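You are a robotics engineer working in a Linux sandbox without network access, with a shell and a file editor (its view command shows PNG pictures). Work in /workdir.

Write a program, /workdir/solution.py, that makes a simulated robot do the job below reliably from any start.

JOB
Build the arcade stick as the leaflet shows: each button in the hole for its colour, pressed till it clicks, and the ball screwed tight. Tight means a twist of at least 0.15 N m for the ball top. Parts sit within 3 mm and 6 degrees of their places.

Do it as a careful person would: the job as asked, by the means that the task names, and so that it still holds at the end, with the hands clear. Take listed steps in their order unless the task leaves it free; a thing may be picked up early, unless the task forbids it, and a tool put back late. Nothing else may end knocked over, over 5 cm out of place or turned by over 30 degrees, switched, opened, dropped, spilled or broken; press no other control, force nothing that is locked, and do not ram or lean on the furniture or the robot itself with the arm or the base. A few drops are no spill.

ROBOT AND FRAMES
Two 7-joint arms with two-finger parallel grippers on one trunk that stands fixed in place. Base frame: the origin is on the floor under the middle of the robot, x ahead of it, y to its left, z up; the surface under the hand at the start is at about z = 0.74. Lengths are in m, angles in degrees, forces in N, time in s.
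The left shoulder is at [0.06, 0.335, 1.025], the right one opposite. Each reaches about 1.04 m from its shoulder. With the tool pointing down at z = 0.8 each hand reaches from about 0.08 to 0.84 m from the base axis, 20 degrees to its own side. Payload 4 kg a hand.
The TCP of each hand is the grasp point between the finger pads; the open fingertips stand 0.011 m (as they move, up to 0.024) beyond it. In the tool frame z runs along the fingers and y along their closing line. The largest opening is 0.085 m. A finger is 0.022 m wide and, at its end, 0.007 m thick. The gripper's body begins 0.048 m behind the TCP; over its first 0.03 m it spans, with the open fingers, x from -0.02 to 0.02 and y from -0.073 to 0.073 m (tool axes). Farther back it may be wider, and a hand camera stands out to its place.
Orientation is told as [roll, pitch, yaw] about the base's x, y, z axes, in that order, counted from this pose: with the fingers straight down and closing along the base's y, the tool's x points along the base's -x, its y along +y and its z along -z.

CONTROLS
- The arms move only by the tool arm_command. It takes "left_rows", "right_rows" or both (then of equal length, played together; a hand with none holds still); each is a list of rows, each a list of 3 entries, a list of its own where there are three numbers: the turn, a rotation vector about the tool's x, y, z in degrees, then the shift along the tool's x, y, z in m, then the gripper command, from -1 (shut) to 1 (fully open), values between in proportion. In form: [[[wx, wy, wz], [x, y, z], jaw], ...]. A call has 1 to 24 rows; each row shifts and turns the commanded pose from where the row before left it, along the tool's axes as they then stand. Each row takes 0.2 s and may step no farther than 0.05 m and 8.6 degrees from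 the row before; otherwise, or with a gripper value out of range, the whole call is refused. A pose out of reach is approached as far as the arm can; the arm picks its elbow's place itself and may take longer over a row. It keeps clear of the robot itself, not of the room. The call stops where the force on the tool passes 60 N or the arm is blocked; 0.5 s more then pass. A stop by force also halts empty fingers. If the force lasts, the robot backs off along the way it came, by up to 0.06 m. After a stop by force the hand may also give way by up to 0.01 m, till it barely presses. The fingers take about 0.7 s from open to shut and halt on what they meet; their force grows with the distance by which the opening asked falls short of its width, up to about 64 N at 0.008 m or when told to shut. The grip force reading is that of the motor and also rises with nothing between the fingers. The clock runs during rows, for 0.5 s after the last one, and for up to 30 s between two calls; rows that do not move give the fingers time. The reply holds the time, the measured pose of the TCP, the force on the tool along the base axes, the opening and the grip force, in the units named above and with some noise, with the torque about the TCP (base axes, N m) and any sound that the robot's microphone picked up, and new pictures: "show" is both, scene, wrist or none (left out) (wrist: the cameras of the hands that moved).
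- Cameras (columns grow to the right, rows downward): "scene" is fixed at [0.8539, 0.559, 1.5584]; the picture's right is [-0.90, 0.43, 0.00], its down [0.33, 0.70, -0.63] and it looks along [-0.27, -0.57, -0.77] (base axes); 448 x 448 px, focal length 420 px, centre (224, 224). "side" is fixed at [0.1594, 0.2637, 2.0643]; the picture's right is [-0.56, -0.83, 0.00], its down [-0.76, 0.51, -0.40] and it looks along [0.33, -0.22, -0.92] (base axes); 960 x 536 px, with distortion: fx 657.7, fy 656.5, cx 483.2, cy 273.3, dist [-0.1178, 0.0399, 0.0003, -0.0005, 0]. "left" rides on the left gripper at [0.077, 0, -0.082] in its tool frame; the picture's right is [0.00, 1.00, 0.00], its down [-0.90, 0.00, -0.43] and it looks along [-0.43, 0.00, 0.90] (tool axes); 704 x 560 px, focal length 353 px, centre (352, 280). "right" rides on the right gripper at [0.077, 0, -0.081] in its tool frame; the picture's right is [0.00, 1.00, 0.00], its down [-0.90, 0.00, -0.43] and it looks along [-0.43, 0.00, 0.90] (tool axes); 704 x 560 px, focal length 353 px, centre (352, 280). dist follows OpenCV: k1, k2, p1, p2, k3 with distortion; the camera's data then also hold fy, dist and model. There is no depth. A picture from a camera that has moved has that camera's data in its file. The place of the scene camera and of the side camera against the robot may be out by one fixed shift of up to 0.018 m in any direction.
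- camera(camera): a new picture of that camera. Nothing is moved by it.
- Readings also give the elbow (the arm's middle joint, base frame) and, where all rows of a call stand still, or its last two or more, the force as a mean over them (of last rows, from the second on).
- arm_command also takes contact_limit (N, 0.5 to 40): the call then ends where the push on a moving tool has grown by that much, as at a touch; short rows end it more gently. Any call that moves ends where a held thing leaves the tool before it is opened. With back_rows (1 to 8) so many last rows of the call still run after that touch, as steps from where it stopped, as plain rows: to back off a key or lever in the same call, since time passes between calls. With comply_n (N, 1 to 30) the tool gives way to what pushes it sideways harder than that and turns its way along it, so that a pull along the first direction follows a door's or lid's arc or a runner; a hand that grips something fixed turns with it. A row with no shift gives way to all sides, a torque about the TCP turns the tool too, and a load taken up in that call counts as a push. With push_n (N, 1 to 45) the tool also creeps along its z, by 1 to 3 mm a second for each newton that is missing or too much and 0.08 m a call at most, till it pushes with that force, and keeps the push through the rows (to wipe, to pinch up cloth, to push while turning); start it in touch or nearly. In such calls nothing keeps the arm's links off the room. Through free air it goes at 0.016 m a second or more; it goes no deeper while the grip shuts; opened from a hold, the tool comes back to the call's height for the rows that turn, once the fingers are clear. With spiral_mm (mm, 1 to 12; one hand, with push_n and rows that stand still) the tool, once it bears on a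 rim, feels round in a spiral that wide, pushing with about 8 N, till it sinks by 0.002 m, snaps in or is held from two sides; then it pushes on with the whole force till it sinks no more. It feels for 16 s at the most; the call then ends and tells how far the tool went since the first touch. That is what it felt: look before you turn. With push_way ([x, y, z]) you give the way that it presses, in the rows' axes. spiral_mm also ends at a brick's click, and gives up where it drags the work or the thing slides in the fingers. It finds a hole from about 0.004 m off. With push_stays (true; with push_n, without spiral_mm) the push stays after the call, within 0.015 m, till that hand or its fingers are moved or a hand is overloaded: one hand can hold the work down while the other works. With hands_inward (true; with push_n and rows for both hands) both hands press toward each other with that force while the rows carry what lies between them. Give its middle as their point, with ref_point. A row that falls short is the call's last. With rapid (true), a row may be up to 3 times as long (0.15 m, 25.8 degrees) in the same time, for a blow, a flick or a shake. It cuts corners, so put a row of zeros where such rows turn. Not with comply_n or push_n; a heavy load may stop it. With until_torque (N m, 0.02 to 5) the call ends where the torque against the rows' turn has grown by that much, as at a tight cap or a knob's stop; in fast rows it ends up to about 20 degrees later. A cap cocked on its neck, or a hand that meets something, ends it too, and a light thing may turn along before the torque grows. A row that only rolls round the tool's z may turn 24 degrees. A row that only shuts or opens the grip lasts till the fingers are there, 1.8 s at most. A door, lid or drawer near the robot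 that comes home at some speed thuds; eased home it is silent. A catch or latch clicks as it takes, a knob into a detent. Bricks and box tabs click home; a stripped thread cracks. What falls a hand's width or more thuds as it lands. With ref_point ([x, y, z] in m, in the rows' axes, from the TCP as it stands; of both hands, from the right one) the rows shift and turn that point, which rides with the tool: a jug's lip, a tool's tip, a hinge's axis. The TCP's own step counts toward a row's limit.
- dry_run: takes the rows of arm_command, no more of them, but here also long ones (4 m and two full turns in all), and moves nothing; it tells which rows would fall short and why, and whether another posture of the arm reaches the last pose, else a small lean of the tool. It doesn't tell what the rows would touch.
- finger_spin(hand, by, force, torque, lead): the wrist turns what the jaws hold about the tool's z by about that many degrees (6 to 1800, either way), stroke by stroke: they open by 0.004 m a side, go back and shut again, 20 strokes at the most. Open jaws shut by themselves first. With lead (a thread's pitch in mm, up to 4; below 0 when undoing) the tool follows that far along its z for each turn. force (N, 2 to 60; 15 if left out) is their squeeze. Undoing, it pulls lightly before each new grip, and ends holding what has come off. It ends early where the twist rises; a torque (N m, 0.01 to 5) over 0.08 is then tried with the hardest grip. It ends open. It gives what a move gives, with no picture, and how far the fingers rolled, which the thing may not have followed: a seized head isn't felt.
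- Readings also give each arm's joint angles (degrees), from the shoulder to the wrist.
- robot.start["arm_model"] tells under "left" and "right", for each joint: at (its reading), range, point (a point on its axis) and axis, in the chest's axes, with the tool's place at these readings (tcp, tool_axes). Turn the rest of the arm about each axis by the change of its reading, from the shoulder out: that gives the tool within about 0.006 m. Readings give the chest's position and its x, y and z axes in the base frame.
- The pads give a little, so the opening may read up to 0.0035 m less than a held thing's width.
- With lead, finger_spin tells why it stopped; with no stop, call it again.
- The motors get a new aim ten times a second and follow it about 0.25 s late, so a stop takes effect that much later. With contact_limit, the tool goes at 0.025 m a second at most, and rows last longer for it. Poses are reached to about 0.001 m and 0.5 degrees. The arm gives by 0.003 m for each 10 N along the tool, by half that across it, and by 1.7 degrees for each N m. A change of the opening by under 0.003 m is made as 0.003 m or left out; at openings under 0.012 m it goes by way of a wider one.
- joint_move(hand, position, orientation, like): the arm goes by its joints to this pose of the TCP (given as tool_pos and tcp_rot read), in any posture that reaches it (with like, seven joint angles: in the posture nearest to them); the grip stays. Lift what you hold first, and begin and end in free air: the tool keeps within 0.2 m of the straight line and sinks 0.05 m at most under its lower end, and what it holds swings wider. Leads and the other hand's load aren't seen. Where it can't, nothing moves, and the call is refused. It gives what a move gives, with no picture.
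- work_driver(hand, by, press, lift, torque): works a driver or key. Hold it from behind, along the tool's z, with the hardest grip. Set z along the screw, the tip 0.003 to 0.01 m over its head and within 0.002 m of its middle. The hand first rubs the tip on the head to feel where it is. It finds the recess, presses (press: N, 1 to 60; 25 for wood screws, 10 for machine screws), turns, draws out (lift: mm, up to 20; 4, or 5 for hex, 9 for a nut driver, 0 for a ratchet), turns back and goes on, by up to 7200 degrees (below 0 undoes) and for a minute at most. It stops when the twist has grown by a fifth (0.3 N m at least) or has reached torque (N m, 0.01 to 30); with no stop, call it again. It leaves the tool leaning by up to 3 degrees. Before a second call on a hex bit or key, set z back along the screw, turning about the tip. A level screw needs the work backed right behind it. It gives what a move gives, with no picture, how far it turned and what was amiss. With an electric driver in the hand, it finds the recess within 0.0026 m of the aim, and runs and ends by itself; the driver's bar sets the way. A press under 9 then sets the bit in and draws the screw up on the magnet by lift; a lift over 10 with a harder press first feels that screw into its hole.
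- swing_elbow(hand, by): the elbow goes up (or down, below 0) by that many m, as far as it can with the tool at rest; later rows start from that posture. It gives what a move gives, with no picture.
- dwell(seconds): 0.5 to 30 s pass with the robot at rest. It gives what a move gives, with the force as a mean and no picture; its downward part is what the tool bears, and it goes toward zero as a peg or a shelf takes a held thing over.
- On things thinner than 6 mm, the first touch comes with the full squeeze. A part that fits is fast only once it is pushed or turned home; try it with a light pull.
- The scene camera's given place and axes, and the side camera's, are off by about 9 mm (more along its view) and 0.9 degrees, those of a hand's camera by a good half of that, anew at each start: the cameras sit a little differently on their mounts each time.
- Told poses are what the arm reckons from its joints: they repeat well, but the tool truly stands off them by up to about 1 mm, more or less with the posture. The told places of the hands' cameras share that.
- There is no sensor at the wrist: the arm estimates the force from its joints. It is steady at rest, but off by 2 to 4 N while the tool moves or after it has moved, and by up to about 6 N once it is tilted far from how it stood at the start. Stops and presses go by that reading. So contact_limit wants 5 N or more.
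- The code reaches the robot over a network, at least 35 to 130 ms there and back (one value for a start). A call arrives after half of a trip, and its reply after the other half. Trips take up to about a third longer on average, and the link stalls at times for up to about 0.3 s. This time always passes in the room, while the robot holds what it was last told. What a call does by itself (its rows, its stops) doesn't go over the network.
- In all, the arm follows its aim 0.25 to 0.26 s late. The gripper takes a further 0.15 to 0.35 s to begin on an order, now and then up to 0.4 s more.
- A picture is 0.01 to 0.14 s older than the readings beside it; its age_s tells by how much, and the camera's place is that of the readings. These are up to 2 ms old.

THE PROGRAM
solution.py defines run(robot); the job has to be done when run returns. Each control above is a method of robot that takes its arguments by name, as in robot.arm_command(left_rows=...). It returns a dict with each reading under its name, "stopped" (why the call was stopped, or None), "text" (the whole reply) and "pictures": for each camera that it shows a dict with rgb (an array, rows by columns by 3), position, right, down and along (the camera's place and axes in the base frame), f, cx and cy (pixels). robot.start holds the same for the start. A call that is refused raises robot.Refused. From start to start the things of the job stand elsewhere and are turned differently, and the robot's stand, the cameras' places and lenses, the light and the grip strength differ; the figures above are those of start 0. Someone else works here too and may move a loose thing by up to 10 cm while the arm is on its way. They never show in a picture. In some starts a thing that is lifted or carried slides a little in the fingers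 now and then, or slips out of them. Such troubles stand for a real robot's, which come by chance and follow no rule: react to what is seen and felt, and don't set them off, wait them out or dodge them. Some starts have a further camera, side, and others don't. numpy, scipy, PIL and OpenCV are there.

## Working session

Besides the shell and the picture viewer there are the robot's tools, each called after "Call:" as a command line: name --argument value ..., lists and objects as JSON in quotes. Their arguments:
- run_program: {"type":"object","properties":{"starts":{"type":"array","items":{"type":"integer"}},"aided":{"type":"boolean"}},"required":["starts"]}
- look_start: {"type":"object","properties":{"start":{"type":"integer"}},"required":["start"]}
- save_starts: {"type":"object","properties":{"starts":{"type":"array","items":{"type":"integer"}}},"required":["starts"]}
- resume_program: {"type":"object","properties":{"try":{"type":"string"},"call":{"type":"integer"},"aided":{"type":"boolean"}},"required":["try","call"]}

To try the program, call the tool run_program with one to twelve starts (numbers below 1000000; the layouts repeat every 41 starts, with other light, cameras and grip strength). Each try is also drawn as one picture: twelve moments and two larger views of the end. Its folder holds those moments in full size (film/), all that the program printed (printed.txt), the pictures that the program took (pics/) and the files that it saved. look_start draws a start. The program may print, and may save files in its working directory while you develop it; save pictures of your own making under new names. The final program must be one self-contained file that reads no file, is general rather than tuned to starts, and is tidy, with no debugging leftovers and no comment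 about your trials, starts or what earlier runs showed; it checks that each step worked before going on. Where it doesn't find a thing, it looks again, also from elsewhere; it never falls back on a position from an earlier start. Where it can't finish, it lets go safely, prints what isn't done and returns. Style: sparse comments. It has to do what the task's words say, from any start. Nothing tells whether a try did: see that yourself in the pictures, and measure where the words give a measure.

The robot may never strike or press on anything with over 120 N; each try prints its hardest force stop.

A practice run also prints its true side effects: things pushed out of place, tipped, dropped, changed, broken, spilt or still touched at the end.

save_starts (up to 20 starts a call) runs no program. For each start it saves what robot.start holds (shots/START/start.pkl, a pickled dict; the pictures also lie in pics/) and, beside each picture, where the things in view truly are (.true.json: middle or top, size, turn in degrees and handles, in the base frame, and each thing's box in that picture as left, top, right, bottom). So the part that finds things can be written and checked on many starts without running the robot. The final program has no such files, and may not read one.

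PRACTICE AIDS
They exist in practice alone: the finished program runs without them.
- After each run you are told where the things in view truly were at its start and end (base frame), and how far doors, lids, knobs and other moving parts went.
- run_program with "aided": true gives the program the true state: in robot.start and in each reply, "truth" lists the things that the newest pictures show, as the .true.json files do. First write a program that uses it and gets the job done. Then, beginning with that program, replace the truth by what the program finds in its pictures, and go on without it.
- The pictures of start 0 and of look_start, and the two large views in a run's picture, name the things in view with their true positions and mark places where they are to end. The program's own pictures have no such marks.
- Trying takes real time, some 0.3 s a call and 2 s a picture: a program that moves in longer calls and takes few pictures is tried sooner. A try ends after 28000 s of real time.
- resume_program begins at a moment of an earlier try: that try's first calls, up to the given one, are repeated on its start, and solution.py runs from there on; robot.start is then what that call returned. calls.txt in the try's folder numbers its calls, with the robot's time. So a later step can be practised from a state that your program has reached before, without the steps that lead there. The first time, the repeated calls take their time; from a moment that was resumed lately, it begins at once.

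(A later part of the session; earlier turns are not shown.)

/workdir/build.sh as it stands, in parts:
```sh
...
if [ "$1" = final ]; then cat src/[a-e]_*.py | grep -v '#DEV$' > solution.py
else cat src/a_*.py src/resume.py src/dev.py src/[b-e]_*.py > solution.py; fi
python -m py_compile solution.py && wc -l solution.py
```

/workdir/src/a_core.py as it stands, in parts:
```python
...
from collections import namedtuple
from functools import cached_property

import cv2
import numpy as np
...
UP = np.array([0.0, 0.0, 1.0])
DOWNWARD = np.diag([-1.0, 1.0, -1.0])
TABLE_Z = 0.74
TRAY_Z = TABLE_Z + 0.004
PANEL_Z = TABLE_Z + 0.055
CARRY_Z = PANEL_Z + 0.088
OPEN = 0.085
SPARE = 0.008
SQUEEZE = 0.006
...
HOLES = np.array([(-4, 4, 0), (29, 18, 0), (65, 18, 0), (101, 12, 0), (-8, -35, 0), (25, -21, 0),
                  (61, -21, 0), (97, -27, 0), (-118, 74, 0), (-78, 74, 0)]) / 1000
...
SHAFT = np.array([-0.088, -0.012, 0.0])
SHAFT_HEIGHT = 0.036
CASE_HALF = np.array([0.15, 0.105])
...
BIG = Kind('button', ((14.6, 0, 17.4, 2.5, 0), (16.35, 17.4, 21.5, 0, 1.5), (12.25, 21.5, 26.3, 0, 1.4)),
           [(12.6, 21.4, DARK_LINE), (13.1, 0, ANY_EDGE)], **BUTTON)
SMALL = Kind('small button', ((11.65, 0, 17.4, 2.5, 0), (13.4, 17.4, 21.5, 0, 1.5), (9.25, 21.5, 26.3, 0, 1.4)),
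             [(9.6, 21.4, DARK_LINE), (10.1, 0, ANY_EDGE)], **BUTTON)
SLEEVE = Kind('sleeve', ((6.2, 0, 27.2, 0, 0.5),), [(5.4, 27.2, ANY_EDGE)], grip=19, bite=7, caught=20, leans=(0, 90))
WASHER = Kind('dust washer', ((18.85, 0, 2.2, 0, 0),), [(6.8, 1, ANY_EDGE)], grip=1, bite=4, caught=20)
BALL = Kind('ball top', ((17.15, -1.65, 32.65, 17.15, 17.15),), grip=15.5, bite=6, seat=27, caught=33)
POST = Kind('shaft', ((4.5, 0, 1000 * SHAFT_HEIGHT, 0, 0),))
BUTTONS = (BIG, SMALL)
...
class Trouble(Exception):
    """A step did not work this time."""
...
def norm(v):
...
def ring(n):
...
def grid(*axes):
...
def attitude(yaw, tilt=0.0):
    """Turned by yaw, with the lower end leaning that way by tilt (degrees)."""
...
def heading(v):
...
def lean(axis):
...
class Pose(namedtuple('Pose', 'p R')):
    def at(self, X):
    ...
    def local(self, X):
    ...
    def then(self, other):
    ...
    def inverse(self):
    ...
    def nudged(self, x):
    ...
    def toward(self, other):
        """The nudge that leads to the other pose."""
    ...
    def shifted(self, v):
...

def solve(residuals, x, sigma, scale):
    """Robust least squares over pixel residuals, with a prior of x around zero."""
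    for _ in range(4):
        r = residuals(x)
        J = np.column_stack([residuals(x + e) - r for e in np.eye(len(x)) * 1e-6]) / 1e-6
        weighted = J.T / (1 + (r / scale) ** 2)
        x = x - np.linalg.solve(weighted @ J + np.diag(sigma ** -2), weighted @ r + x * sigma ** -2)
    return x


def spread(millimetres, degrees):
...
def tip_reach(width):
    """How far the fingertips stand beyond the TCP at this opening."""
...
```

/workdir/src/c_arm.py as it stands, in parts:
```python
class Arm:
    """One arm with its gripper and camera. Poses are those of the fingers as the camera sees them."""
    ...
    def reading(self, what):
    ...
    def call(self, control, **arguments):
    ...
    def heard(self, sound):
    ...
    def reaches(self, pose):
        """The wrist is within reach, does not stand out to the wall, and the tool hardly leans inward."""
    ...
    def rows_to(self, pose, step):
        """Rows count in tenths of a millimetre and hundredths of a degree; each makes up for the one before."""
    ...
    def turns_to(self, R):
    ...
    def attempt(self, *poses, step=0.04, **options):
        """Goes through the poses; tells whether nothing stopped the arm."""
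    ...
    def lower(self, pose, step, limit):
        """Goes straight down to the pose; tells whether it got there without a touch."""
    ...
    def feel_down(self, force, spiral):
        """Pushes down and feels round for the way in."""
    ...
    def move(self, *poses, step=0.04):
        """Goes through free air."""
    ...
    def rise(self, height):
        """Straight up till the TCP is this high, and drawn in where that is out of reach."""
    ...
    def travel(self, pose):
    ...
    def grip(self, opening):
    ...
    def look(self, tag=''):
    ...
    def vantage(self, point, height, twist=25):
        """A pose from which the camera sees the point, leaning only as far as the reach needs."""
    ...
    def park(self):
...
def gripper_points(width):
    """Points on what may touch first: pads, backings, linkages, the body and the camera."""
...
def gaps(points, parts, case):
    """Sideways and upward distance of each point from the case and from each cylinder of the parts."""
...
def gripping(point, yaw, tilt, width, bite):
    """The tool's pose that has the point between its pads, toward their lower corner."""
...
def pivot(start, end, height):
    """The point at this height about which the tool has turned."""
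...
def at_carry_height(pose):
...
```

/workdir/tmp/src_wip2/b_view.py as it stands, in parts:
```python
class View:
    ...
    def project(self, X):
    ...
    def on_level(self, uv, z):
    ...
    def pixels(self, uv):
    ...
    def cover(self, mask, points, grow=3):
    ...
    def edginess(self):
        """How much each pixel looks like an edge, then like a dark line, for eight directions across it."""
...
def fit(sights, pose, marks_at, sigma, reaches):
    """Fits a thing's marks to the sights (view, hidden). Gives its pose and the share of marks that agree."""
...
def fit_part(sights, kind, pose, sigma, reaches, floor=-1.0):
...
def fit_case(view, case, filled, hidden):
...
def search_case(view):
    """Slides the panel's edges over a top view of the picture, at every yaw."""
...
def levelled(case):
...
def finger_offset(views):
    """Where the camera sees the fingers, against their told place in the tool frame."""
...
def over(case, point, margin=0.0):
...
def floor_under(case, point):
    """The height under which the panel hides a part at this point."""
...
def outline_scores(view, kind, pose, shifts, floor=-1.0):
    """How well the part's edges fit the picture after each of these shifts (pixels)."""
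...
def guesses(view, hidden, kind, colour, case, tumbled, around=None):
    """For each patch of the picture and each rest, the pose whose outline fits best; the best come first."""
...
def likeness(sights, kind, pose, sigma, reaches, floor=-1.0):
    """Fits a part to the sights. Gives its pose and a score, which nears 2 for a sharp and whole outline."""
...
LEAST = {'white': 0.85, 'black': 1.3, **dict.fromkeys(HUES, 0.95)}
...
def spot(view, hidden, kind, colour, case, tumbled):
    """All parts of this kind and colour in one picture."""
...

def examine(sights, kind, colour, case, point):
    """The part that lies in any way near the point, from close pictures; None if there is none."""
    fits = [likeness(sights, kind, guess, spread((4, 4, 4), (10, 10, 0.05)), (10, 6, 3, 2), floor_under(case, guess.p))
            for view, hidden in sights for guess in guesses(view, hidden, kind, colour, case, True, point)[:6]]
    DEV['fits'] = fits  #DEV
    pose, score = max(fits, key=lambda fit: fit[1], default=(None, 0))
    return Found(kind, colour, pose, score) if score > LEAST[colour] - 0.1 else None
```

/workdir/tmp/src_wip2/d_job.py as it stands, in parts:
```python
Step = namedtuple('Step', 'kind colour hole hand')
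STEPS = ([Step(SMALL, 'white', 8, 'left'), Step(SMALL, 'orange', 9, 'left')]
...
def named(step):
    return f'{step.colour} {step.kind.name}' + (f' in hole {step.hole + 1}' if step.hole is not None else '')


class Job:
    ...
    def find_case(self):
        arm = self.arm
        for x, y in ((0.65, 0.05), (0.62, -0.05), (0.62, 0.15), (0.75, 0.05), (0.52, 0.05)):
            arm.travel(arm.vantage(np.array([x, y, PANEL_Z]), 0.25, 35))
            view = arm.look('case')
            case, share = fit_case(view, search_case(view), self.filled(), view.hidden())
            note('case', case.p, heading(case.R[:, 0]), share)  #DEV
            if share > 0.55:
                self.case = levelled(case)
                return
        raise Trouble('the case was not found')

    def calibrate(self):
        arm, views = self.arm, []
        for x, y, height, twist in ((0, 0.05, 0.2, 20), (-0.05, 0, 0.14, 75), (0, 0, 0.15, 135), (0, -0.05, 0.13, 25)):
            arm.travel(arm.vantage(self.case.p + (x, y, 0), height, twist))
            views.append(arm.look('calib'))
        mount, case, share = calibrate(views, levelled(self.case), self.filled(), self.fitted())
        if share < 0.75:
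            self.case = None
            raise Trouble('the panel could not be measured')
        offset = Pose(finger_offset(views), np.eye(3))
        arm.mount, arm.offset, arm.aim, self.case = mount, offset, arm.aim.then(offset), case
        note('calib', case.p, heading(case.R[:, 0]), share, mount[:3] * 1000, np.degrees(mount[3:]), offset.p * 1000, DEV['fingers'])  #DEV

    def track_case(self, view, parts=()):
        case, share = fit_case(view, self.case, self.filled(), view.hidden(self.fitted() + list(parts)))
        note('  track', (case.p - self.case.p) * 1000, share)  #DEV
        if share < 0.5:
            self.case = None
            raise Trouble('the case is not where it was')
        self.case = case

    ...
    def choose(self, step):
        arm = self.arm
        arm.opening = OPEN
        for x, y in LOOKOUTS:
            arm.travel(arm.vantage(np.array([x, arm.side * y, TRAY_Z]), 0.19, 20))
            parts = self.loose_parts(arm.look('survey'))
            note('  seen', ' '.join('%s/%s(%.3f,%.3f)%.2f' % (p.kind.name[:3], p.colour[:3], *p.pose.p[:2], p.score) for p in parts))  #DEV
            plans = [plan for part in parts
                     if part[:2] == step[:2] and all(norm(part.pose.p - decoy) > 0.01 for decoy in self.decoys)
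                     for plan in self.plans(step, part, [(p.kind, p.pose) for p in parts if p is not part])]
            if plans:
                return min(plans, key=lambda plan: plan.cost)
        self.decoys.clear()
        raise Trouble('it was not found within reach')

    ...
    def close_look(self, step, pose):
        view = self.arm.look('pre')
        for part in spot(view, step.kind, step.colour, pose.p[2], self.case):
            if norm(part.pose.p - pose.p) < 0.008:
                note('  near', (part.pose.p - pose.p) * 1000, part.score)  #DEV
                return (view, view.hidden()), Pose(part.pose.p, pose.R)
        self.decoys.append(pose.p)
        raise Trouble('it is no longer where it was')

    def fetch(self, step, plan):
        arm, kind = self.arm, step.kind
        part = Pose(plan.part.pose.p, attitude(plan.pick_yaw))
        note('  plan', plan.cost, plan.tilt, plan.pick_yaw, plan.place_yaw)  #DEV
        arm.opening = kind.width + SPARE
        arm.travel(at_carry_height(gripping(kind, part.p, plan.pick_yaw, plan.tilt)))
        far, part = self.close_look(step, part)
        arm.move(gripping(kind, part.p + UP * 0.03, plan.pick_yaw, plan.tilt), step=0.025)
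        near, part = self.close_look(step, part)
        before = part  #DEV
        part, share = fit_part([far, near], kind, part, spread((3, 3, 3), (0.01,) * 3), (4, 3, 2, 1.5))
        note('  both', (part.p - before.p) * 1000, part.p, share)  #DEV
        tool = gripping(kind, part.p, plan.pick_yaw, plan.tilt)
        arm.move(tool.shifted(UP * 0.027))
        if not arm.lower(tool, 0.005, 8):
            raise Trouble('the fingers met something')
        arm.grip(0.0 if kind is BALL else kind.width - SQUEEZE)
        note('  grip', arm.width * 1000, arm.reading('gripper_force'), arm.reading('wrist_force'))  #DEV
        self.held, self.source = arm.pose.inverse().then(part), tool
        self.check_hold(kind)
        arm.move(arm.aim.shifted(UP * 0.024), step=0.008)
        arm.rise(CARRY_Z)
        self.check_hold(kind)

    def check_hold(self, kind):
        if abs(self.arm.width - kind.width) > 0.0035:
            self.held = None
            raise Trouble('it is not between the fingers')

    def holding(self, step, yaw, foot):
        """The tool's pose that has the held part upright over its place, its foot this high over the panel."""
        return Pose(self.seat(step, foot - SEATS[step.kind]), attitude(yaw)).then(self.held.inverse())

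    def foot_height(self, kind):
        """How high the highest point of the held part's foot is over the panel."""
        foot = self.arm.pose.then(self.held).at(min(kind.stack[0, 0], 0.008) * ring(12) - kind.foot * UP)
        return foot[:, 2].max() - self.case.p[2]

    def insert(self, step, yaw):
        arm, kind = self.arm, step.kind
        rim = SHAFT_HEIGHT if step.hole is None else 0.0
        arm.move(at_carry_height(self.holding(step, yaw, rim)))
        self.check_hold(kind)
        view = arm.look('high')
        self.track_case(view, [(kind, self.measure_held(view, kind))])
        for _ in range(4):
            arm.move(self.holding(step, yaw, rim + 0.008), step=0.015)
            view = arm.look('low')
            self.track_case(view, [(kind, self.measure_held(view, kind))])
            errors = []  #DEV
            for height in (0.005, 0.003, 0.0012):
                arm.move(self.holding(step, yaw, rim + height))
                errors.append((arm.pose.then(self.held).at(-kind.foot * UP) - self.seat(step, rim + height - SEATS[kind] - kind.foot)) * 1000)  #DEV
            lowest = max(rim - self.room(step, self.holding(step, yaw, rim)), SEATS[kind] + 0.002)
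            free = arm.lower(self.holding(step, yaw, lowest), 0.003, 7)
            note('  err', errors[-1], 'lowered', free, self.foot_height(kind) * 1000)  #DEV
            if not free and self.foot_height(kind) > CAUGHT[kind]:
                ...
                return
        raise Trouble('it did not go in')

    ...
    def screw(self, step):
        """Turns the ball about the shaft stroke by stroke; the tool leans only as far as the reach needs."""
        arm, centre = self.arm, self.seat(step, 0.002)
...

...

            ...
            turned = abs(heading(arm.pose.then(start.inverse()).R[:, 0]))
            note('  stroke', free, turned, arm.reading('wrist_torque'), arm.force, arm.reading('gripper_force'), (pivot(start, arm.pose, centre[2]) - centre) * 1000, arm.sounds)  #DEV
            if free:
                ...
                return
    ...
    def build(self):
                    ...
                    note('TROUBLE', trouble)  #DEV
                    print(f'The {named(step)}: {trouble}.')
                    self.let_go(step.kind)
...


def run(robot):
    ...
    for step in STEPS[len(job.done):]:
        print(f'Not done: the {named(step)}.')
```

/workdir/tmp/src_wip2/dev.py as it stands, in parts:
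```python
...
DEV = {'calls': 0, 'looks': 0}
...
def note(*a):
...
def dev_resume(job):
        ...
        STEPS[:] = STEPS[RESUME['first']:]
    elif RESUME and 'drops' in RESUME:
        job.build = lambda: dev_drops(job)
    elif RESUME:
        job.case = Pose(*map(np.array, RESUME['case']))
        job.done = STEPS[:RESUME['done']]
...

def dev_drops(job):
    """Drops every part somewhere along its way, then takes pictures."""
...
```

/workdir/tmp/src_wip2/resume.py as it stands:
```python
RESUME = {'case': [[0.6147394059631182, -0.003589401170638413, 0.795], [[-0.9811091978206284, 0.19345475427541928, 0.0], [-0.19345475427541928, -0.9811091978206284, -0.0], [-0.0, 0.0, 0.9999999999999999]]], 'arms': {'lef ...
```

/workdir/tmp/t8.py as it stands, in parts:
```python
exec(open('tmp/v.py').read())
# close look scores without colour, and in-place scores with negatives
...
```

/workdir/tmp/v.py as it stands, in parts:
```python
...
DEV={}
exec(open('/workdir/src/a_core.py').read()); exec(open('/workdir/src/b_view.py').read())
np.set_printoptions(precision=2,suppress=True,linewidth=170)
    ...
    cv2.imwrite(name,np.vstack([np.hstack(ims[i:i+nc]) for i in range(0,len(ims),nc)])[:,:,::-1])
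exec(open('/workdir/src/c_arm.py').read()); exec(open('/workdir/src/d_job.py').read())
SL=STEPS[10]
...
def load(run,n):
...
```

```bash
cd /workdir; cat > src/d_plan.py <<'E'
# A grasp holds the part's pose turned to match the tool. Its goal is the yaw at which the part goes
# into its place, or else the tool's pose that sets a fallen part down in a better way.
Grasp = namedtuple('Grasp', 'cost part tool width tilt')
Plan = namedtuple('Plan', 'cost grasp yaw set_down')
TILTS = range(0, 41, 4)
STEEP_TILTS = range(-48, 33, 4)


def holds(arm, kind, pose):
    """Where the fingers can close on a part: yaw, the part's pose, the point between the pads, its width there."""
    axis, yaws = pose.R[:, 2], arm.yaws(pose.p)
    if abs(axis[2]) > 0.98:
        return [(yaw, Pose(pose.p, attitude(yaw, lean(axis))), pose.p, kind.width) for yaw in yaws]
    found = []
    for quarter in range(4):
        yaw = heading(axis) + 90 * quarter
        if abs((yaw - yaws.mean() + 180) % 360 - 180) > 82:
            continue
        if quarter % 2 == 0:
            found += [(yaw, pose, pose.p + slide * axis, kind.width) for slide in (0, -0.005)]
        elif abs(axis[2]) < 0.25:
            found.append((yaw, pose, pose.at(UP * (kind.top - kind.foot) / 2), kind.top + kind.foot))
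    return found


def grasps(arm, kind, pose, others, case):
    """All ways to take a part with the fingers clear of what it lies on and of its neighbours."""
    support = case.p[2] if over(case, pose.p) else TABLE_Z if pose.p[2] - kind.depth(pose.R) < TRAY_Z - 0.002 else TRAY_Z
    for yaw, part, point, width in holds(arm, kind, pose):
        shut, spread_out = gripper_points(width), gripper_points(width + SPARE)
        for tilt in TILTS if upright(pose) else STEEP_TILTS:
            tool = gripping(point, yaw, tilt, width, kind.bite)
            tool = tool.shifted(UP * max(0, support + 0.0003 - tool.at(shut)[:, 2].min()))
            across, _, along = tool.local(pose.p if width == kind.width else point)
            bite = min(tip_reach(width) - along, 0.012 - abs(across))
            if bite < 0.0005 or not arm.reaches(at_carry_height(tool)):
                continue
            clear = np.maximum(*gaps(tool.at(spread_out), others, case)).min()
            if clear > -0.001:
                twist = arm.side * (yaw - arm.bearing(pose.p)) % 360
                cost = 3000 * max(0, 0.004 - clear) + 1500 * max(0, 0.004 - bite) + 0.01 * twist + 0.12 * abs(tilt)
                yield Grasp(cost, part, tool, width, tilt)


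def room(kind, tool, fitted, case):
    """How far the tool can go down from this pose, with room to let go."""
    points = tool.at(np.vstack([gripper_points(kind.width + extra) for extra in (0, 0.004)]))
    sideways, upward = gaps(points, [part for part in fitted if kind in BUTTONS or part[0] in BUTTONS], case)
    return upward[sideways < 0.001].min(initial=1.0) - 0.001


def placings(arm, kind, seat, fitted, case):
    """For each tilt of the tool that reaches the seat, the cost and yaw of the best way there."""
    best = {}
    for tilt in TILTS:
        for k, yaw in enumerate(arm.yaws(seat)[:22]):
            tool = gripping(seat, yaw, tilt, kind.width, kind.bite)
            if arm.reaches(at_carry_height(tool)):
                short = -room(kind, tool, fitted, case) if kind in BUTTONS else 0
                option = 80000 * max(0, short - 0.006) ** 2 + 0.05 * k, yaw
                best[tilt] = min(best.get(tilt, option), option)
    return best


def set_downs(arm, kind, choices, spot, fitted, case):
    """Plans that stand a fallen part up on a bare spot, or else lay it there so that the next grasp can."""
    bearing = arm.bearing(spot)
    turns = [attitude(bearing + arm.side * twist, tilt) @ DOWNWARD
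             for twist in (20, 70, 90, 110, 160) for tilt in STEEP_TILTS]
    tools = [Pose(spot + UP * 0.02 - 0.02 * R[:, 2], R) for R in turns]
    turns = np.array([tool.R for tool in tools if arm.reaches(at_carry_height(tool))
                      and np.maximum(*gaps(tool.at(gripper_points(0.05)), fitted, case)).min() > 0.01])
    for grasp in choices if len(turns) else ():
        held = grasp.tool.inverse().then(grasp.part)
        axes = turns @ held.R[:, 2]
        leans = np.degrees(np.arccos(np.clip(axes[:, 2], -1, 1)))
        part, fingers = ((turns[:, 2] @ (points - held.p).T).min(1)
                         for points in (held.at(kind.rims), gripper_points(grasp.width + 0.004)))
        laid = 60 + 0.3 * abs(leans - 85) + 60 * abs(axes @ attitude(bearing)[:, 0])
        costs = np.select([leans < 1000 * kind.width / 2 + 5, abs(leans - 85) < 20], [0.6 * leans, laid], np.inf)
        costs += 4000 * np.maximum(0, part - fingers + 0.001) + 4 * (1 + turns[:, 2, 2])
        k = costs.argmin()
        if np.isfinite(costs[k]):
            tool = Pose(spot - UP * min(part[k], fingers[k] - 0.001) - turns[k] @ held.p, turns[k])
            yield Plan(grasp.cost + costs[k], grasp, None, tool)


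E
git mv src/d_job.py src/e_job.py 2>/dev/null || mv src/d_job.py src/e_job.py
cat > src/e_job.py <<'E'
Step = namedtuple('Step', 'kind colour hole hand')
STEPS = ([Step(SMALL, 'white', 8, 'left'), Step(SMALL, 'orange', 9, 'left')]
         + [Step(BIG, colour, hole, 'right') for hole, colour in
            enumerate(('blue', 'yellow', 'green', 'red', 'green', 'red', 'blue', 'yellow'))]
         + [Step(SLEEVE, 'black', None, 'left'), Step(WASHER, 'black', None, 'left'), Step(BALL, 'red', None, 'left')])

# Where a hand looks, ahead and out to its own side: for its tray, and over all of its part of the table.
TRAY_LOOKOUTS = ((0.63, 0.28), (0.6, 0.19), (0.62, 0.4), (0.75, 0.3))
TABLE_LOOKOUTS = grid((0.38, 0.56, 0.74), (-0.1, 0.07, 0.23, 0.4))


def named(step):
    return f'{step.colour} {step.kind.name}' + (f' in hole {step.hole + 1}' if step.hole is not None else '')


class Job:
    def __init__(self, robot):
        self.arms = {name: Arm(robot, name) for name in ('left', 'right')}
        self.arm = self.arms['right']
        self.case = None
        self.done = []
        self.dropped = False
        self.held = self.grasp = None
        self.placed, self.lost, self.decoys, self.failed = False, None, [], []

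    def seat(self, step, above=0.0):
        place = SHAFT if step.hole is None else HOLES[step.hole]
        return self.case.at(place) + UP * (step.kind.seat + step.kind.foot + above)

    def fitted(self):
        """The shaft, then the parts that are in place."""
        return [(POST, Pose(self.case.at(SHAFT), np.eye(3)))] + [
            (step.kind, Pose(self.seat(step), np.eye(3))) for step in self.done]

    def filled(self):
        return [step.hole for step in self.done]

    # The case

    def take_up(self, hand):
        if self.arm.name != hand:
            self.arm.park()
            self.arm = self.arms[hand]
        if self.case is None:
            self.find_case()
        if not self.arm.mount.any():
            self.calibrate()

    def find_case(self):
        arm = self.arm
        for x, y in ((0.65, 0.05), (0.62, -0.05), (0.62, 0.15), (0.75, 0.05), (0.52, 0.05)):
            arm.travel(arm.vantage(np.array([x, y, PANEL_Z]), 0.25, 35))
            view = arm.look('case')
            case, share = fit_case(view, search_case(view), self.filled(), view.hidden())
            note('case', case.p, heading(case.R[:, 0]), share)  #DEV
            if share > 0.55:
                self.case = levelled(case)
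                return
        raise Trouble('the case was not found')

    def calibrate(self):
        arm, views = self.arm, []
        arm.opening = OPEN
        for x, y, height, twist in ((0, 0.05, 0.2, 20), (-0.05, 0, 0.14, 75), (0, 0, 0.15, 135), (0, -0.05, 0.13, 25)):
            arm.travel(arm.vantage(self.case.p + (x, y, 0), height, twist))
            views.append(arm.look('calib'))
        mount, case, share = calibrate(views, levelled(self.case), self.filled(), self.fitted())
        if share < 0.75:
            self.case = None
            raise Trouble('the panel could not be measured')
        offset = Pose(finger_offset(views), np.eye(3))
        arm.mount, arm.offset, arm.aim, self.case = mount, offset, arm.aim.then(offset), case
        note('calib', case.p, heading(case.R[:, 0]), share, mount[:3] * 1000, np.degrees(mount[3:]), offset.p * 1000, DEV['fingers'])  #DEV

    def track_case(self, view, part):
        case, share = fit_case(view, self.case, self.filled(), view.hidden(self.fitted() + [part]))
        note('  track', (case.p - self.case.p) * 1000, share)  #DEV
        if share < 0.5:
            self.case = None
            raise Trouble('the case is not where it was')
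        self.case = case

    # Finding parts

    def sight(self, view, point=None):
        """A view with the mask of what hides a loose part, the case too where the part is beside it."""
        hidden = view.hidden(self.fitted()[1:])
        if point is not None and not over(self.case, point):
            view.cover(hidden, self.case.at(grid(*[(-half, half) for half in CASE_HALF], (TABLE_Z - PANEL_Z, 0))), 1)
        return view, hidden

    def standing_parts(self, view):
        """The parts that stand in the trays, with no two in one place."""
        parts = []
        found = [part for kind, colour in {step[:2] for step in STEPS[len(self.done):] if step.hand == self.arm.name}
                 for part in spot(*self.sight(view), kind, colour, self.case, False)]
        for part in sorted(found, key=lambda part: -part.score):
            if all(norm(part.pose.p[:2] - other.pose.p[:2]) > 0.022 for other in parts):
                parts.append(part)
        note('  seen', ' '.join('%s/%s(%.3f,%.3f)%.2f' % (p.kind.name[:3], p.colour[:3], *p.pose.p[:2], p.score) for p in parts))  #DEV
        return parts

    def is_decoy(self, point):
        return any(norm(point[:2] - decoy[:2]) < 0.015 for decoy in self.decoys)

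    def survey(self, step):
        """Looks over the tray. Gives, picture by picture, the wanted parts' poses and all parts seen."""
        arm = self.arm
        for x, y in TRAY_LOOKOUTS:
            arm.travel(arm.vantage(np.array([x, arm.side * y, TRAY_Z]), 0.19, 20))
            parts = self.standing_parts(arm.look('survey'))
            yield [part.pose for part in parts if part[:2] == step[:2] and not self.is_decoy(part.pose.p)], parts

    def search(self, step):
        """Like the survey, for a part that may lie anywhere and in any way, beginning where it was lost."""
        arm = self.arm
        start = np.array([0.63, arm.side * 0.28]) if self.lost is None else self.lost[:2]
        for place in [start] + sorted(TABLE_LOOKOUTS * (1, arm.side), key=lambda place: norm(place - start)):
            arm.travel(arm.vantage(np.append(place, TRAY_Z), 0.19, 20))
            view = arm.look('search')
            found = spot(*self.sight(view), step.kind, step.colour, self.case, True)
            note('  found', ' '.join('(%.3f,%.3f,%.3f)%.0f:%.2f' % (*p.pose.p, lean(p.pose.R[:, 2]), p.score) for p in found))  #DEV
            for part in sorted(found, key=lambda part: norm(part.pose.p[:2] - start) - 0.3 * part.score):
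                if not self.is_decoy(part.pose.p):
                    yield self.inspect(step, part.pose.p)
                    self.decoys.append(part.pose.p)

    def inspect(self, step, point):
        arm, sights = self.arm, []
        for twist in (20, 90, 160):
            arm.travel(arm.vantage(point, 0.13, twist).nudged(np.array([0.02, 0, 0, 0, 0, 0])))
            sights.append(self.sight(arm.look('inspect'), point))
        poses = examine(sights, step.kind, step.colour, self.case, point)
        note('  examined', [(p.p.round(4), round(lean(p.R[:, 2])), round(heading(p.R[:, 2]))) for p in poses], max([s for _, s in DEV['fits']], default=0))  #DEV
        return poses, self.standing_parts(sights[0][0]) if poses else []

    def bare_spot(self):
        """The place on the table near the robot that shows the fewest edges."""
        arm = self.arm
        arm.travel(arm.vantage(np.array([0.42, 0.25 * arm.side, TABLE_Z]), 0.24, 90))
        view = arm.look('bare')
        edges = np.maximum(view.edginess[:8].max(0), view.hidden()) ** 4
        disc = np.vstack([radius * ring(48) for radius in np.arange(0.002, 0.06, 0.002)])
        spots = [spot for spot in grid((0.38, 0.41, 0.44), arm.side * np.arange(0.16, 0.37, 0.04), [TABLE_Z])
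                 if not over(self.case, spot, 0.07)]
        return min(spots, key=lambda spot: edges[view.pixels(view.project(spot + disc))].mean()
                   - 0.002 * min(norm(spot - self.case.p), 0.35))

    def plans(self, step, pose, parts):
        arm, kind = self.arm, step.kind
        others = [(part.kind, part.pose) for part in parts if norm(part.pose.p[:2] - pose.p[:2]) > 0.02]
        choices = [grasp._replace(cost=grasp.cost + 25 * sum(norm(grasp.tool.toward(tool) * (20, 20, 0, 1, 1, 1)) < 0.4
                                                             for tool in self.failed))
                   for grasp in grasps(arm, kind, pose, others + self.fitted(), self.case)]
        if not upright(pose):
            return list(set_downs(arm, kind, choices, self.bare_spot(), self.fitted(), self.case)) if choices else []
        ways = placings(arm, kind, self.seat(step), self.fitted(), self.case)
        return [Plan(grasp.cost + ways[grasp.tilt][0], grasp, ways[grasp.tilt][1], None)
                for grasp in choices if grasp.tilt in ways]

    def choose(self, step):
        self.arm.opening = OPEN
        for poses, parts in chain(() if self.dropped else self.survey(step), self.search(step)):
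            plans = [plan for pose in poses for plan in self.plans(step, pose, parts)]
            if plans:
                return min(plans, key=lambda plan: plan.cost)
        self.decoys.clear()
        raise Trouble('it was not found within reach')

    # Handling

    def close_look(self, step, pose):
        view, hidden = sight = self.sight(self.arm.look('pre'), pose.p)
        floor, shifts = floor_under(self.case, pose.p), grid(*[np.arange(-16, 17)] * 2)
        shift = shifts[outline_scores(view, step.kind, pose, shifts, floor).argmax()]
        guess = Pose(view.on_level(view.project(pose.p) + shift, pose.p[2]), pose.R)
        seen, score = likeness([sight], step.kind, guess, spread((3, 3, 1), (0.05,) * 3), (3, 2), floor)
        note('  near', (seen.p - pose.p) * 1000, score)  #DEV
        if score < 0.75:
            self.decoys.append(pose.p)
            raise Trouble('it is no longer where it was')
        return sight, seen

    def fetch(self, step, grasp):
        arm, kind = self.arm, step.kind
        self.failed.append(grasp.tool)
        arm.opening = grasp.width + SPARE
        arm.travel(at_carry_height(grasp.tool))
        far, part = self.close_look(step, grasp.part)
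        arm.move(grasp.tool.shifted(part.p - grasp.part.p + UP * 0.03), step=0.025)
        near, part = self.close_look(step, part)
        part, _ = fit_part([far, near], kind, part, spread((3, 3, 3), (0.01,) * 3), (4, 3, 2, 1.5),
                           floor_under(self.case, part.p))
        note('  both', (part.p - grasp.part.p) * 1000, part.p, _)  #DEV
        tool = grasp.tool.shifted(part.p - grasp.part.p)
        arm.move(tool.shifted(UP * 0.027))
        if not arm.lower(tool, 0.005, 8) and arm.pose.p[2] > tool.p[2] + 0.002:
            self.lost = part.p
            raise Trouble('the fingers met something')
        arm.grip(0.0 if kind is BALL else grasp.width - SQUEEZE)
        note('  grip', arm.width * 1000, arm.reading('gripper_force'), arm.reading('wrist_force'))  #DEV
        self.held, self.grasp = arm.pose.inverse().then(part), grasp._replace(tool=tool)
        self.check_hold()
        arm.move(arm.aim.shifted(UP * 0.024), step=0.008)
        arm.rise(CARRY_Z)
        self.check_hold()
        self.failed.pop()

    def holds_it(self):
        return abs(self.arm.width - self.grasp.width) < 0.0035

    def check_hold(self):
        if not self.holds_it():
            raise Trouble('it is not between the fingers')

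    def put_down(self, tool):
        arm = self.arm
        arm.travel(at_carry_height(tool))
        arm.move(tool.shifted(UP * 0.025), step=0.025)
        arm.lower(tool.shifted(-UP * 0.002), 0.004, 6)
        self.lost = arm.pose.then(self.held).p
        self.release()

    def release(self):
        self.arm.grip(self.grasp.width + 0.004)
        self.held = None
        self.arm.move(self.arm.aim.shifted(UP * 0.03), step=0.01)

    def let_go(self):
        """After a trouble: puts a held part back, or notes where it left the fingers."""
        arm = self.arm
        if self.held is not None and self.holds_it():
            self.put_down(self.grasp.tool)
        elif self.held is not None:
            self.held, self.lost, self.dropped = None, arm.pose.p, True
        if arm.opening < arm.width + 0.002 and arm.reading('gripper_force') > 8:
            arm.grip(arm.width + SPARE)

    def measure_held(self, view, kind, floor=-1.0):
        """Finds the part in the fingers; where it fits badly, it may have slid or turned in them."""
        sights, was = [(view, view.hidden(fingers=False))], view.tool.then(self.held)
        sigma = spread((0.15, 0.3, 2), (0.2, 2 if kind is not BALL else 0.01, 0.01))
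        part, score = likeness(sights, kind, was, sigma, (4, 2, 1.5), floor)
        first = score  #DEV
        if score < 1.05:
            nudges = grid((-0.003, 0, 0.003), [0], np.arange(-0.006, 0.0031, 0.0015), [0], np.arange(-3, 4) / 8, [0])
            guess = max((was.nudged(x) for x in nudges), key=lambda at: outline_scores(view, kind, at, [(0, 0)], floor))
            other, better = likeness(sights, kind, guess, sigma * (10, 1, 1, 1, 2, 1), (6, 4, 2, 1.5), floor)
            if better > score + 0.2:
                part, score = other, better
        change = was.inverse().then(part)  #DEV
        note('  held', change.p * 1000, Rotation.from_matrix(change.R).as_rotvec(degrees=True)[:2], first, score)  #DEV
        self.held = view.tool.inverse().then(part)
        return part

    def holding(self, step, yaw, foot):
        """The tool's pose that has the held part upright over its place, its foot this high over the panel."""
        return Pose(self.seat(step, foot - step.kind.seat), attitude(yaw)).then(self.held.inverse())

    def foot_height(self, kind):
        """How high the highest point of the held part's foot is over the panel."""
        foot = self.arm.pose.then(self.held).at(min(kind.stack[0, 0], 0.008) * ring(12) - kind.foot * UP)
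        return foot[:, 2].max() - self.case.p[2]

    def sight_in(self, kind):
        view = self.arm.look('low')
        self.check_hold()
        self.track_case(view, (kind, self.measure_held(view, kind)))

    def insert(self, step, yaw):
        arm, kind = self.arm, step.kind
        rim = SHAFT_HEIGHT if step.hole is None else 0.0
        arm.travel(at_carry_height(self.holding(step, yaw, rim)))
        self.sight_in(kind)
        for _ in range(3):
            arm.move(self.holding(step, yaw, rim + 0.008), step=0.015)
            self.sight_in(kind)
            for height in (0.005, 0.003, 0.0012):
                arm.move(self.holding(step, yaw, rim + height))
            depth = room(kind, self.holding(step, yaw, rim), self.fitted(), self.case)
            goal = self.holding(step, yaw, max(rim - depth, kind.seat + 0.002))
            for limit in (7, 9):
                free = arm.lower(goal, 0.003, limit)
                self.check_hold()
                note('  lowered', free, self.foot_height(kind) * 1000, arm.force)  #DEV
                if free or self.foot_height(kind) < kind.caught:
                    break
            else:
                arm.feel_down(8, 5 if kind is BALL else 3)
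            view = arm.look('in')
            self.check_hold()
            self.measure_held(view, kind, self.case.p[2] if step.hole is not None else -1.0)
            note('  in', 'lowest', max(rim - depth, kind.seat + 0.002) * 1000, 'foot', self.foot_height(kind) * 1000, arm.force)  #DEV
            if self.foot_height(kind) < kind.caught:
                return
        raise Trouble('it did not go in')

    def bring(self, step):
        """Takes the part to its place; a fallen one is first stood up."""
        for _ in range(5):
            plan = self.choose(step)
            note('  plan', plan.cost, 'tilt', plan.grasp.tilt, 'yaw', heading(-plan.grasp.tool.R[:, 0]), 'w', plan.grasp.width * 1000, plan.yaw if plan.set_down is None else (plan.set_down.p, round(lean(plan.set_down.R @ plan.grasp.tool.R.T @ plan.grasp.part.R[:, 2])), round(lean(-plan.set_down.R[:, 2]))))  #DEV
            self.fetch(step, plan.grasp)
            self.arm.sounds.clear()
            if plan.set_down is None:
                return self.insert(step, plan.yaw)
            self.dropped = True
            self.put_down(plan.set_down)
        raise Trouble('it could not be stood up')

    def height_over_seat(self, step):
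        """Looks at the part in its place, from other sides if need be; it has to be there."""
        arm, kind = self.arm, step.kind
        for twist in (None, 30, 110):
            if twist or norm(arm.pose.p - self.seat(step)) > 0.1:
                arm.travel(arm.vantage(self.seat(step), 0.1, twist or 70))
            view = arm.look('placed')
            self.track_case(view, (kind, Pose(self.seat(step), np.eye(3))))
            part, score = likeness([(view, view.hidden())], kind, Pose(self.seat(step, 0.001), np.eye(3)),
                                   spread((0.3, 0.3, 3), (3, 3, 0.01)), (8, 4, 2, 1.5), self.case.p[2] + 0.0005)
            height = part.p[2] - self.seat(step)[2]
            note('  placed', (part.p - self.seat(step)) * 1000, lean(part.R[:, 2]), score, arm.sounds)  #DEV
            if score > (0.75 if step.colour == 'black' else 1.15) and height < (0.0025 if step.colour == 'black' else 0.008):
                return height
        self.placed, self.lost, self.dropped = False, self.seat(step), True
        raise Trouble('it is not seen in its place')

    def press(self, step):
        """Pushes the button down with the shut fingers till it clicks."""
        arm, cap = self.arm, self.seat(step) + UP * step.kind.top
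        for tilt in TILTS:
            R = attitude(arm.yaws(cap)[0], tilt) @ DOWNWARD
            tool = Pose(cap - R @ (0.009 if tilt else 0, 0, tip_reach(0)), R)
            if arm.reaches(tool.shifted(UP * 0.045)):
                break
        arm.opening = 0.0
        arm.move(tool.shifted(UP * 0.04))
        self.height_over_seat(step)
        arm.move(tool.shifted(UP * 0.04), tool.shifted(UP * 0.015), step=0.015)
        arm.lower(tool.shifted(-UP * 0.004), 0.003, 6)
        rest = arm.force
        log = []  #DEV
        for _ in range(12):
            push = arm.force - rest
            if arm.heard('snap') or push[2] > 48:
                break
            arm.attempt(arm.aim.shifted(push * (0.0002, 0.0002, 0) - UP * 0.005), step=0.003)
            log.append((arm.force - rest).round().astype(int).tolist() + [round(float(arm.pose.p[2] - tool.p[2]) * 1000, 1)])  #DEV
        note('  press', tilt, log, arm.sounds)  #DEV
        arm.move(tool.shifted(UP * 0.04), step=0.01)
        if not arm.heard('snap') and self.height_over_seat(step) > 0.0005:
            raise Trouble('it did not click')

    def screw(self, step):
        """Turns the ball about the shaft stroke by stroke; the tool leans only as far as the reach needs."""
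        arm, centre = self.arm, self.seat(step, 0.002)
        bearing = arm.bearing(centre)

        def around(turns):
            return [Pose(centre - R @ (0, 0, tip_reach(BALL.width) - 0.008), R) for R in turns]

        for tilt in TILTS:
            half = 52.5 if tilt < 10 else 37.5
            stroke = [attitude(bearing + yaw, tilt) @ attitude(arm.side * (half + 22)) @ DOWNWARD
                      for yaw in np.arange(half, -half - 1, -7.5)]
            if all(arm.reaches(pose) for pose in around(stroke)):
                break
        note('  strokes', len(stroke), tilt)  #DEV
        arm.grip(BALL.width + SPARE)
        if norm(arm.pose.p - centre) > 0.025:
            arm.travel(around(stroke)[0].shifted(UP * 0.04))
        halts = 0
        for _ in range(40):
            arm.move(*around(arm.turns_to(stroke[0])))
            arm.grip(0.0)
            self.check_hold()
            start = arm.pose
            free = arm.attempt(*[pose.shifted(-0.001 * UP) for pose in around(stroke[1:])], until_torque=0.3)
            self.check_hold()
            turned = abs(heading(arm.pose.then(start.inverse()).R[:, 0]))
            note('  stroke', free, turned, arm.reading('wrist_torque'), arm.force, arm.reading('gripper_force'), (pivot(start, arm.pose, centre[2]) - centre) * 1000, arm.sounds)  #DEV
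            if free:
                centre = (centre + pivot(start, arm.pose, centre[2])) / 2
            arm.grip(BALL.width + SPARE)
            halts = halts + 1 if turned < 25 else 0
            if halts == 2:
                arm.move(arm.aim.shifted(UP * 0.03), step=0.01)
                return
        raise Trouble('it did not come tight')

    def carry_out(self, step):
        note('STEP', named(step), 't', self.arm.reply['clock'], 'call', DEV['calls'], 'look', DEV['looks'] + 1)  #DEV
        DEV['step'] = step  #DEV
        if self.placed:
            self.height_over_seat(step)
        else:
            self.bring(step)
            self.placed, self.held = True, None
            if step.kind is not BALL:
                self.release()
        if step.kind in BUTTONS:
            return self.press(step)
        if step.kind is BALL:
            self.screw(step)
        if self.height_over_seat(step) > 0.0025:
            raise Trouble('it stands too high')

    def complete(self, step):
        """Tries a step a few times, in the end with the other hand too."""
        self.placed, self.lost, self.decoys, self.failed = False, None, [], []
        other = 'left' if step.hand == 'right' else 'right'
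        for hand in [step.hand] * 5 + [other] * 2:
            try:
                self.let_go()
                self.take_up(hand)
                self.carry_out(step)
                self.done.append(step)
                return True
            except Trouble as trouble:
                note('TROUBLE', trouble)  #DEV
                print(f'The {named(step)}: {trouble}.')
        return False

    def finish(self):
        for _ in range(3):
            try:
                self.let_go()
                return self.arm.park()
            except Trouble as trouble:
                print(f'Drawing back: {trouble}.')


def run(robot):
    job = Job(robot)
    dev_resume(job)  #DEV
    for step in STEPS[len(job.done):]:
        if not job.complete(step):
            break
    job.finish()
    for step in STEPS[len(job.done):]:
        print(f'Not done: the {named(step)}.')
E
python - <<'E'
s=open('src/a_core.py').read()
s=s.replace("from functools import cached_property\n","from functools import cached_property\nfrom itertools import chain\n")
s=s.replace('''def solve(residuals''','''def upright(pose):
    return pose.R[2, 2] > 0.98


def solve(residuals''')
open('src/a_core.py','w').write(s)
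s=open('src/b_view.py').read()
s=s[:s.index('def examine(')]+'''def examine(sights, kind, colour, case, point):
    """A list with the pose of the part that lies in any way near the point, if the close pictures show one."""
    fits = [likeness(sights, kind, guess, spread((4, 4, 4), (10, 10, 0.05)), (10, 6, 3, 2), floor_under(case, guess.p))
            for view, hidden in sights for guess in guesses(view, hidden, kind, colour, case, True, point)[:6]]
    DEV['fits'] = fits  #DEV
    pose, score = max(fits, key=lambda fit: fit[1], default=(None, 0))
    if score < LEAST[colour] - 0.1:
        return []
    angle = lean(pose.R[:, 2])
    if kind in (BALL, WASHER) or angle < 14 or angle > 166:
        level = Pose(pose.p, attitude(0, 180 if kind in BUTTONS and angle > 90 else 0))
        if kind is SLEEVE and angle > 90:
            level = level.shifted(UP * (kind.foot - kind.top))
        pose, _ = fit_part(sights, kind, level, spread((3, 3, 3), (0.05,) * 3), (5, 3, 2), floor_under(case, pose.p))
    return [pose]


'''
open('src/b_view.py','w').write(s)
s=open('src/dev.py').read()
s=s.replace('''    elif RESUME and 'drops' in RESUME:
        job.build = lambda: dev_drops(job)
''','')
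s=s[:s.index('def dev_drops')].rstrip()+'''
        if 'steps' in RESUME:
            STEPS[:] = [DEV['steps'][k] for k in RESUME['steps']]
            job.done = []
        job.dropped = RESUME.get('dropped', False)
        if 'lost' in RESUME:
            complete, lost = job.take_up, list(RESUME['lost'])
            def take_up(hand):
                step = STEPS[len(job.done)]
                if DEV.get('began') != len(job.done) and lost:
                    DEV['began'] = len(job.done); job.lost = np.array(lost.pop(0))
                complete(hand)
            job.take_up = take_up
    if RESUME and 'slip' in RESUME:
        dev_slips(job, dict(RESUME['slip']))


def dev_slips(job, slips):
    """Lets the listed steps' parts fall once, at a share of their way."""
    insert = job.insert
    def slipping(step, yaw):
        k = DEV['steps'].index(step)
        if k not in slips:
            return insert(step, yaw)
        arm = job.arm
        goal = at_carry_height(job.holding(step, yaw, 0))
        rows = arm.rows_to(arm.aim.nudged(arm.aim.toward(goal) * slips.pop(k)), 0.04)
        opening = arm.opening
        for row in rows[-3:]:
            row[2] = 1.0
        arm.call(arm.robot.arm_command, **{arm.name + '_rows': rows})
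        arm.grip(opening)
        note('DROP', named(step), arm.pose.p, arm.sounds)
        raise Trouble('dropped on purpose')
    job.insert = slipping


'''
s=s.replace("    elif RESUME:\n","    elif RESUME and 'case' in RESUME:\n")
open('src/dev.py','w').write(s)
s=open('tmp/v.py').read()
s=s.replace("exec(open('/workdir/src/d_job.py').read())","exec(open('/workdir/src/d_plan.py').read()); exec(open('/workdir/src/e_job.py').read())")
open('tmp/v.py','w').write(s)
E
python tmp/mkresume.py; ./build.sh; cat > tmp/t9.py <<'E'
exec(open('tmp/v.py').read())
class FakeRobot:
    start=pickle.load(open('shots/0/start.pkl','rb'))
job=Job(FakeRobot())
res=pickle.load(open('tmp/tumbled.pkl','rb'))
KN={k.name:k for k in (BIG,SMALL,SLEEVE,WASHER,BALL)}
cases={}
for run,k,name,colour,pose,t,bad in res:
    if run not in cases: cases[run]=views(run,'ins0')[0].case
    job.case=cases[run]; kind=KN[name]; pose=Pose(*pose)
    a=lean(pose.R[:,2])
    if kind in (BALL,WASHER) or a<14: pose=Pose(pose.p,np.eye(3))
    elif a>166: pose=Pose(pose.p,attitude(0,180))
    step=[s for s in STEPS if s.kind is kind and s.colour==colour][0]
    job.arm=arm=job.arms[step.hand]
    job.bare_spot=lambda:np.array([0.4,0.28*arm.side,TABLE_Z])
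    t0=time.time(); P=job.plans(step,pose,[]); dt=time.time()-t0
    if not P: print(run[9:],k,name,round(a),pose.p,'NO PLAN'); continue
    p=min(P,key=lambda p:p.cost); g=p.grasp
    tw=arm.side*(heading(-g.tool.R[:,0])-arm.bearing(pose.p))%360
    print(run[9:],k,name[:6],round(a),pose.p,'n',len(P),'cost %.0f/%.0f tilt %d twist %.0f w %.0f'%(p.cost,g.cost,g.tilt,tw,g.width*1000),(g.tool.local(pose.p)*1000).round(0),'' if p.set_down is None else 'down lean %.0f tool %.0f'%(lean(p.set_down.R@g.tool.R.T@g.part.R[:,2]),math.degrees(math.asin(p.set_down.R[2,0]))),'%.1fs'%dt)
E
python tmp/t9.py
```

```text
1321 solution.py
3 0 sleeve 90 [0.56 0.18 0.75] n 54 cost 61/1 tilt 0 twist 84 w 12 [ 0.  0. 19.] down lean 86 tool 4 0.0s
3 1 dust washer 0 [0.61 0.15 0.74] NO PLAN
3 2 button 5 [ 0.57 -0.16  0.76] n 14 cost 1/1 tilt 0 twist 115 w 33 [ 0.  0. 18.]  0.1s
3 3 button 83 [ 0.67 -0.31  0.76] n 40 cost 62/1 tilt 0 twist 130 w 33 [ 0.  0. 18.] down lean 83 tool 0 0.0s
3 4 button 81 [0.74 0.   0.76] NO PLAN
3 5 button 6 [ 0.48 -0.18  0.76] n 257 cost 0/0 tilt 0 twist 20 w 33 [ 0.  0. 18.]  0.1s
3 6 button 132 [ 0.57 -0.38  0.76] n 7 cost 65/2 tilt -4 twist 117 w 33 [-1.  0. 18.] down lean 96 tool -32 0.0s
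3 7 button 84 [0.4  0.   0.76] n 14 cost 78/1 tilt 0 twist 53 w 26 [ 0.  6. 18.] down lean 86 tool 44 0.0s
3 8 button 5 [ 0.7  -0.33  0.77] n 254 cost 0/0 tilt 0 twist 20 w 33 [ 0.  0. 18.]  0.1s
3 9 small  83 [0.53 0.21 0.76] n 49 cost 7/4 tilt 32 twist 38 w 27 [ 5. -0. 19.] down lean 3 tool 48 0.0s
3 10 small  179 [0.5  0.11 0.75] n 35 cost 74/7 tilt -48 twist 85 w 27 [-7.  0. 19.] down lean 104 tool -28 0.1s
3 11 ball t 4 [0.69 0.08 0.76] n 23 cost 1/1 tilt 0 twist 100 w 34 [ 0.  0. 17.]  0.0s
7 0 sleeve 0 [0.5  0.04 0.81] n 302 cost 0/0 tilt 0 twist 20 w 12 [ 0.  0. 17.]  0.0s
7 1 dust w 1 [0.52 0.06 0.8 ] n 31 cost 13/13 tilt 0 twist 20 w 38 [ 0.  0. 22.]  0.0s
7 2 button 6 [ 0.72 -0.16  0.76] n 134 cost 0/0 tilt 0 twist 20 w 33 [ 0.  0. 18.]  0.1s
7 3 button 131 [ 0.56 -0.31  0.76] n 27 cost 64/3 tilt 20 twist 84 w 33 [ 3.  0. 18.] down lean 87 tool 24 0.0s
7 4 button 84 [ 0.61 -0.16  0.76] n 9 cost 17/14 tilt -48 twist 81 w 33 [-7.  0. 18.] down lean 4 tool -32 0.0s
7 5 button 84 [ 0.53 -0.29  0.76] n 48 cost 13/4 tilt 24 twist 145 w 33 [ 4. -0. 18.] down lean 12 tool 48 0.0s
7 6 button 82 [ 0.78 -0.17  0.76] n 24 cost 63/3 tilt -12 twist 131 w 33 [-2.  0. 18.] down lean 86 tool 8 0.0s
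7 7 button 179 [ 0.64 -0.15  0.75] n 5 cost 79/14 tilt -48 twist 115 w 33 [-7.  0. 18.] down lean 100 tool -32 0.1s
7 8 button 179 [ 0.57 -0.16  0.75] n 44 cost 72/6 tilt -48 twist 70 w 33 [-7. -0. 18.] down lean 100 tool -32 0.2s
7 9 button 83 [ 0.77 -0.09  0.76] NO PLAN
7 10 small  83 [0.51 0.17 0.75] n 53 cost 13/3 tilt 20 twist 58 w 27 [ 3. -0. 19.] down lean 15 tool 48 0.0s
7 11 ball t 9 [0.54 0.11 0.76] n 13 cost 1/1 tilt 0 twist 105 w 34 [ 0.  0. 17.]  0.0s
15 0 sleeve 1 [0.69 0.17 0.76] n 155 cost 1/1 tilt 4 twist 20 w 12 [ 1.  0. 17.]  0.0s
15 1 dust washer 1 [0.63 0.3  0.74] NO PLAN
15 2 button 171 [ 0.59 -0.17  0.75] n 41 cost 72/6 tilt -48 twist 65 w 33 [-7. -0. 18.] down lean 100 tool -32 0.2s
15 3 button 83 [ 0.51 -0.15  0.76] n 20 cost 62/1 tilt 0 twist 98 w 33 [ 5. -0. 18.] down lean 87 tool -4 0.0s
15 4 button 62 [ 0.62 -0.    0.8 ] n 38 cost 14/11 tilt 12 twist 110 w 33 [ 7.  0. 19.] down lean 2 tool 48 0.0s
15 5 button 83 [ 0.58 -0.23  0.76] n 16 cost 77/1 tilt 0 twist 87 w 26 [-0.  6. 18.] down lean 85 tool 48 0.0s
15 6 button 83 [ 0.33 -0.22  0.76] n 57 cost 15/4 tilt 20 twist 167 w 33 [ 3. -0. 18.] down lean 15 tool 48 0.0s
15 7 button 84 [ 0.69 -0.12  0.76] NO PLAN
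15 8 button 1 [ 0.61 -0.23  0.76] n 245 cost 0/0 tilt 0 twist 20 w 33 [ 0.  0. 18.]  0.1s
15 9 button 82 [ 0.55 -0.15  0.76] n 32 cost 9/7 tilt -48 twist 108 w 33 [-7.  0. 18.] down lean 2 tool -32 0.0s
15 10 small  84 [0.49 0.13 0.75] n 44 cost 10/7 tilt -48 twist 144 w 27 [-7.  0. 19.] down lean 4 tool -32 0.0s
15 11 small  83 [0.6  0.39 0.76] n 46 cost 14/4 tilt 20 twist 174 w 27 [ 3. -0. 19.] down lean 15 tool 48 0.0s
15 12 ball t 6 [0.65 0.13 0.76] n 1 cost 14/14 tilt 4 twist 120 w 34 [ 1.  0. 17.]  0.0s
```

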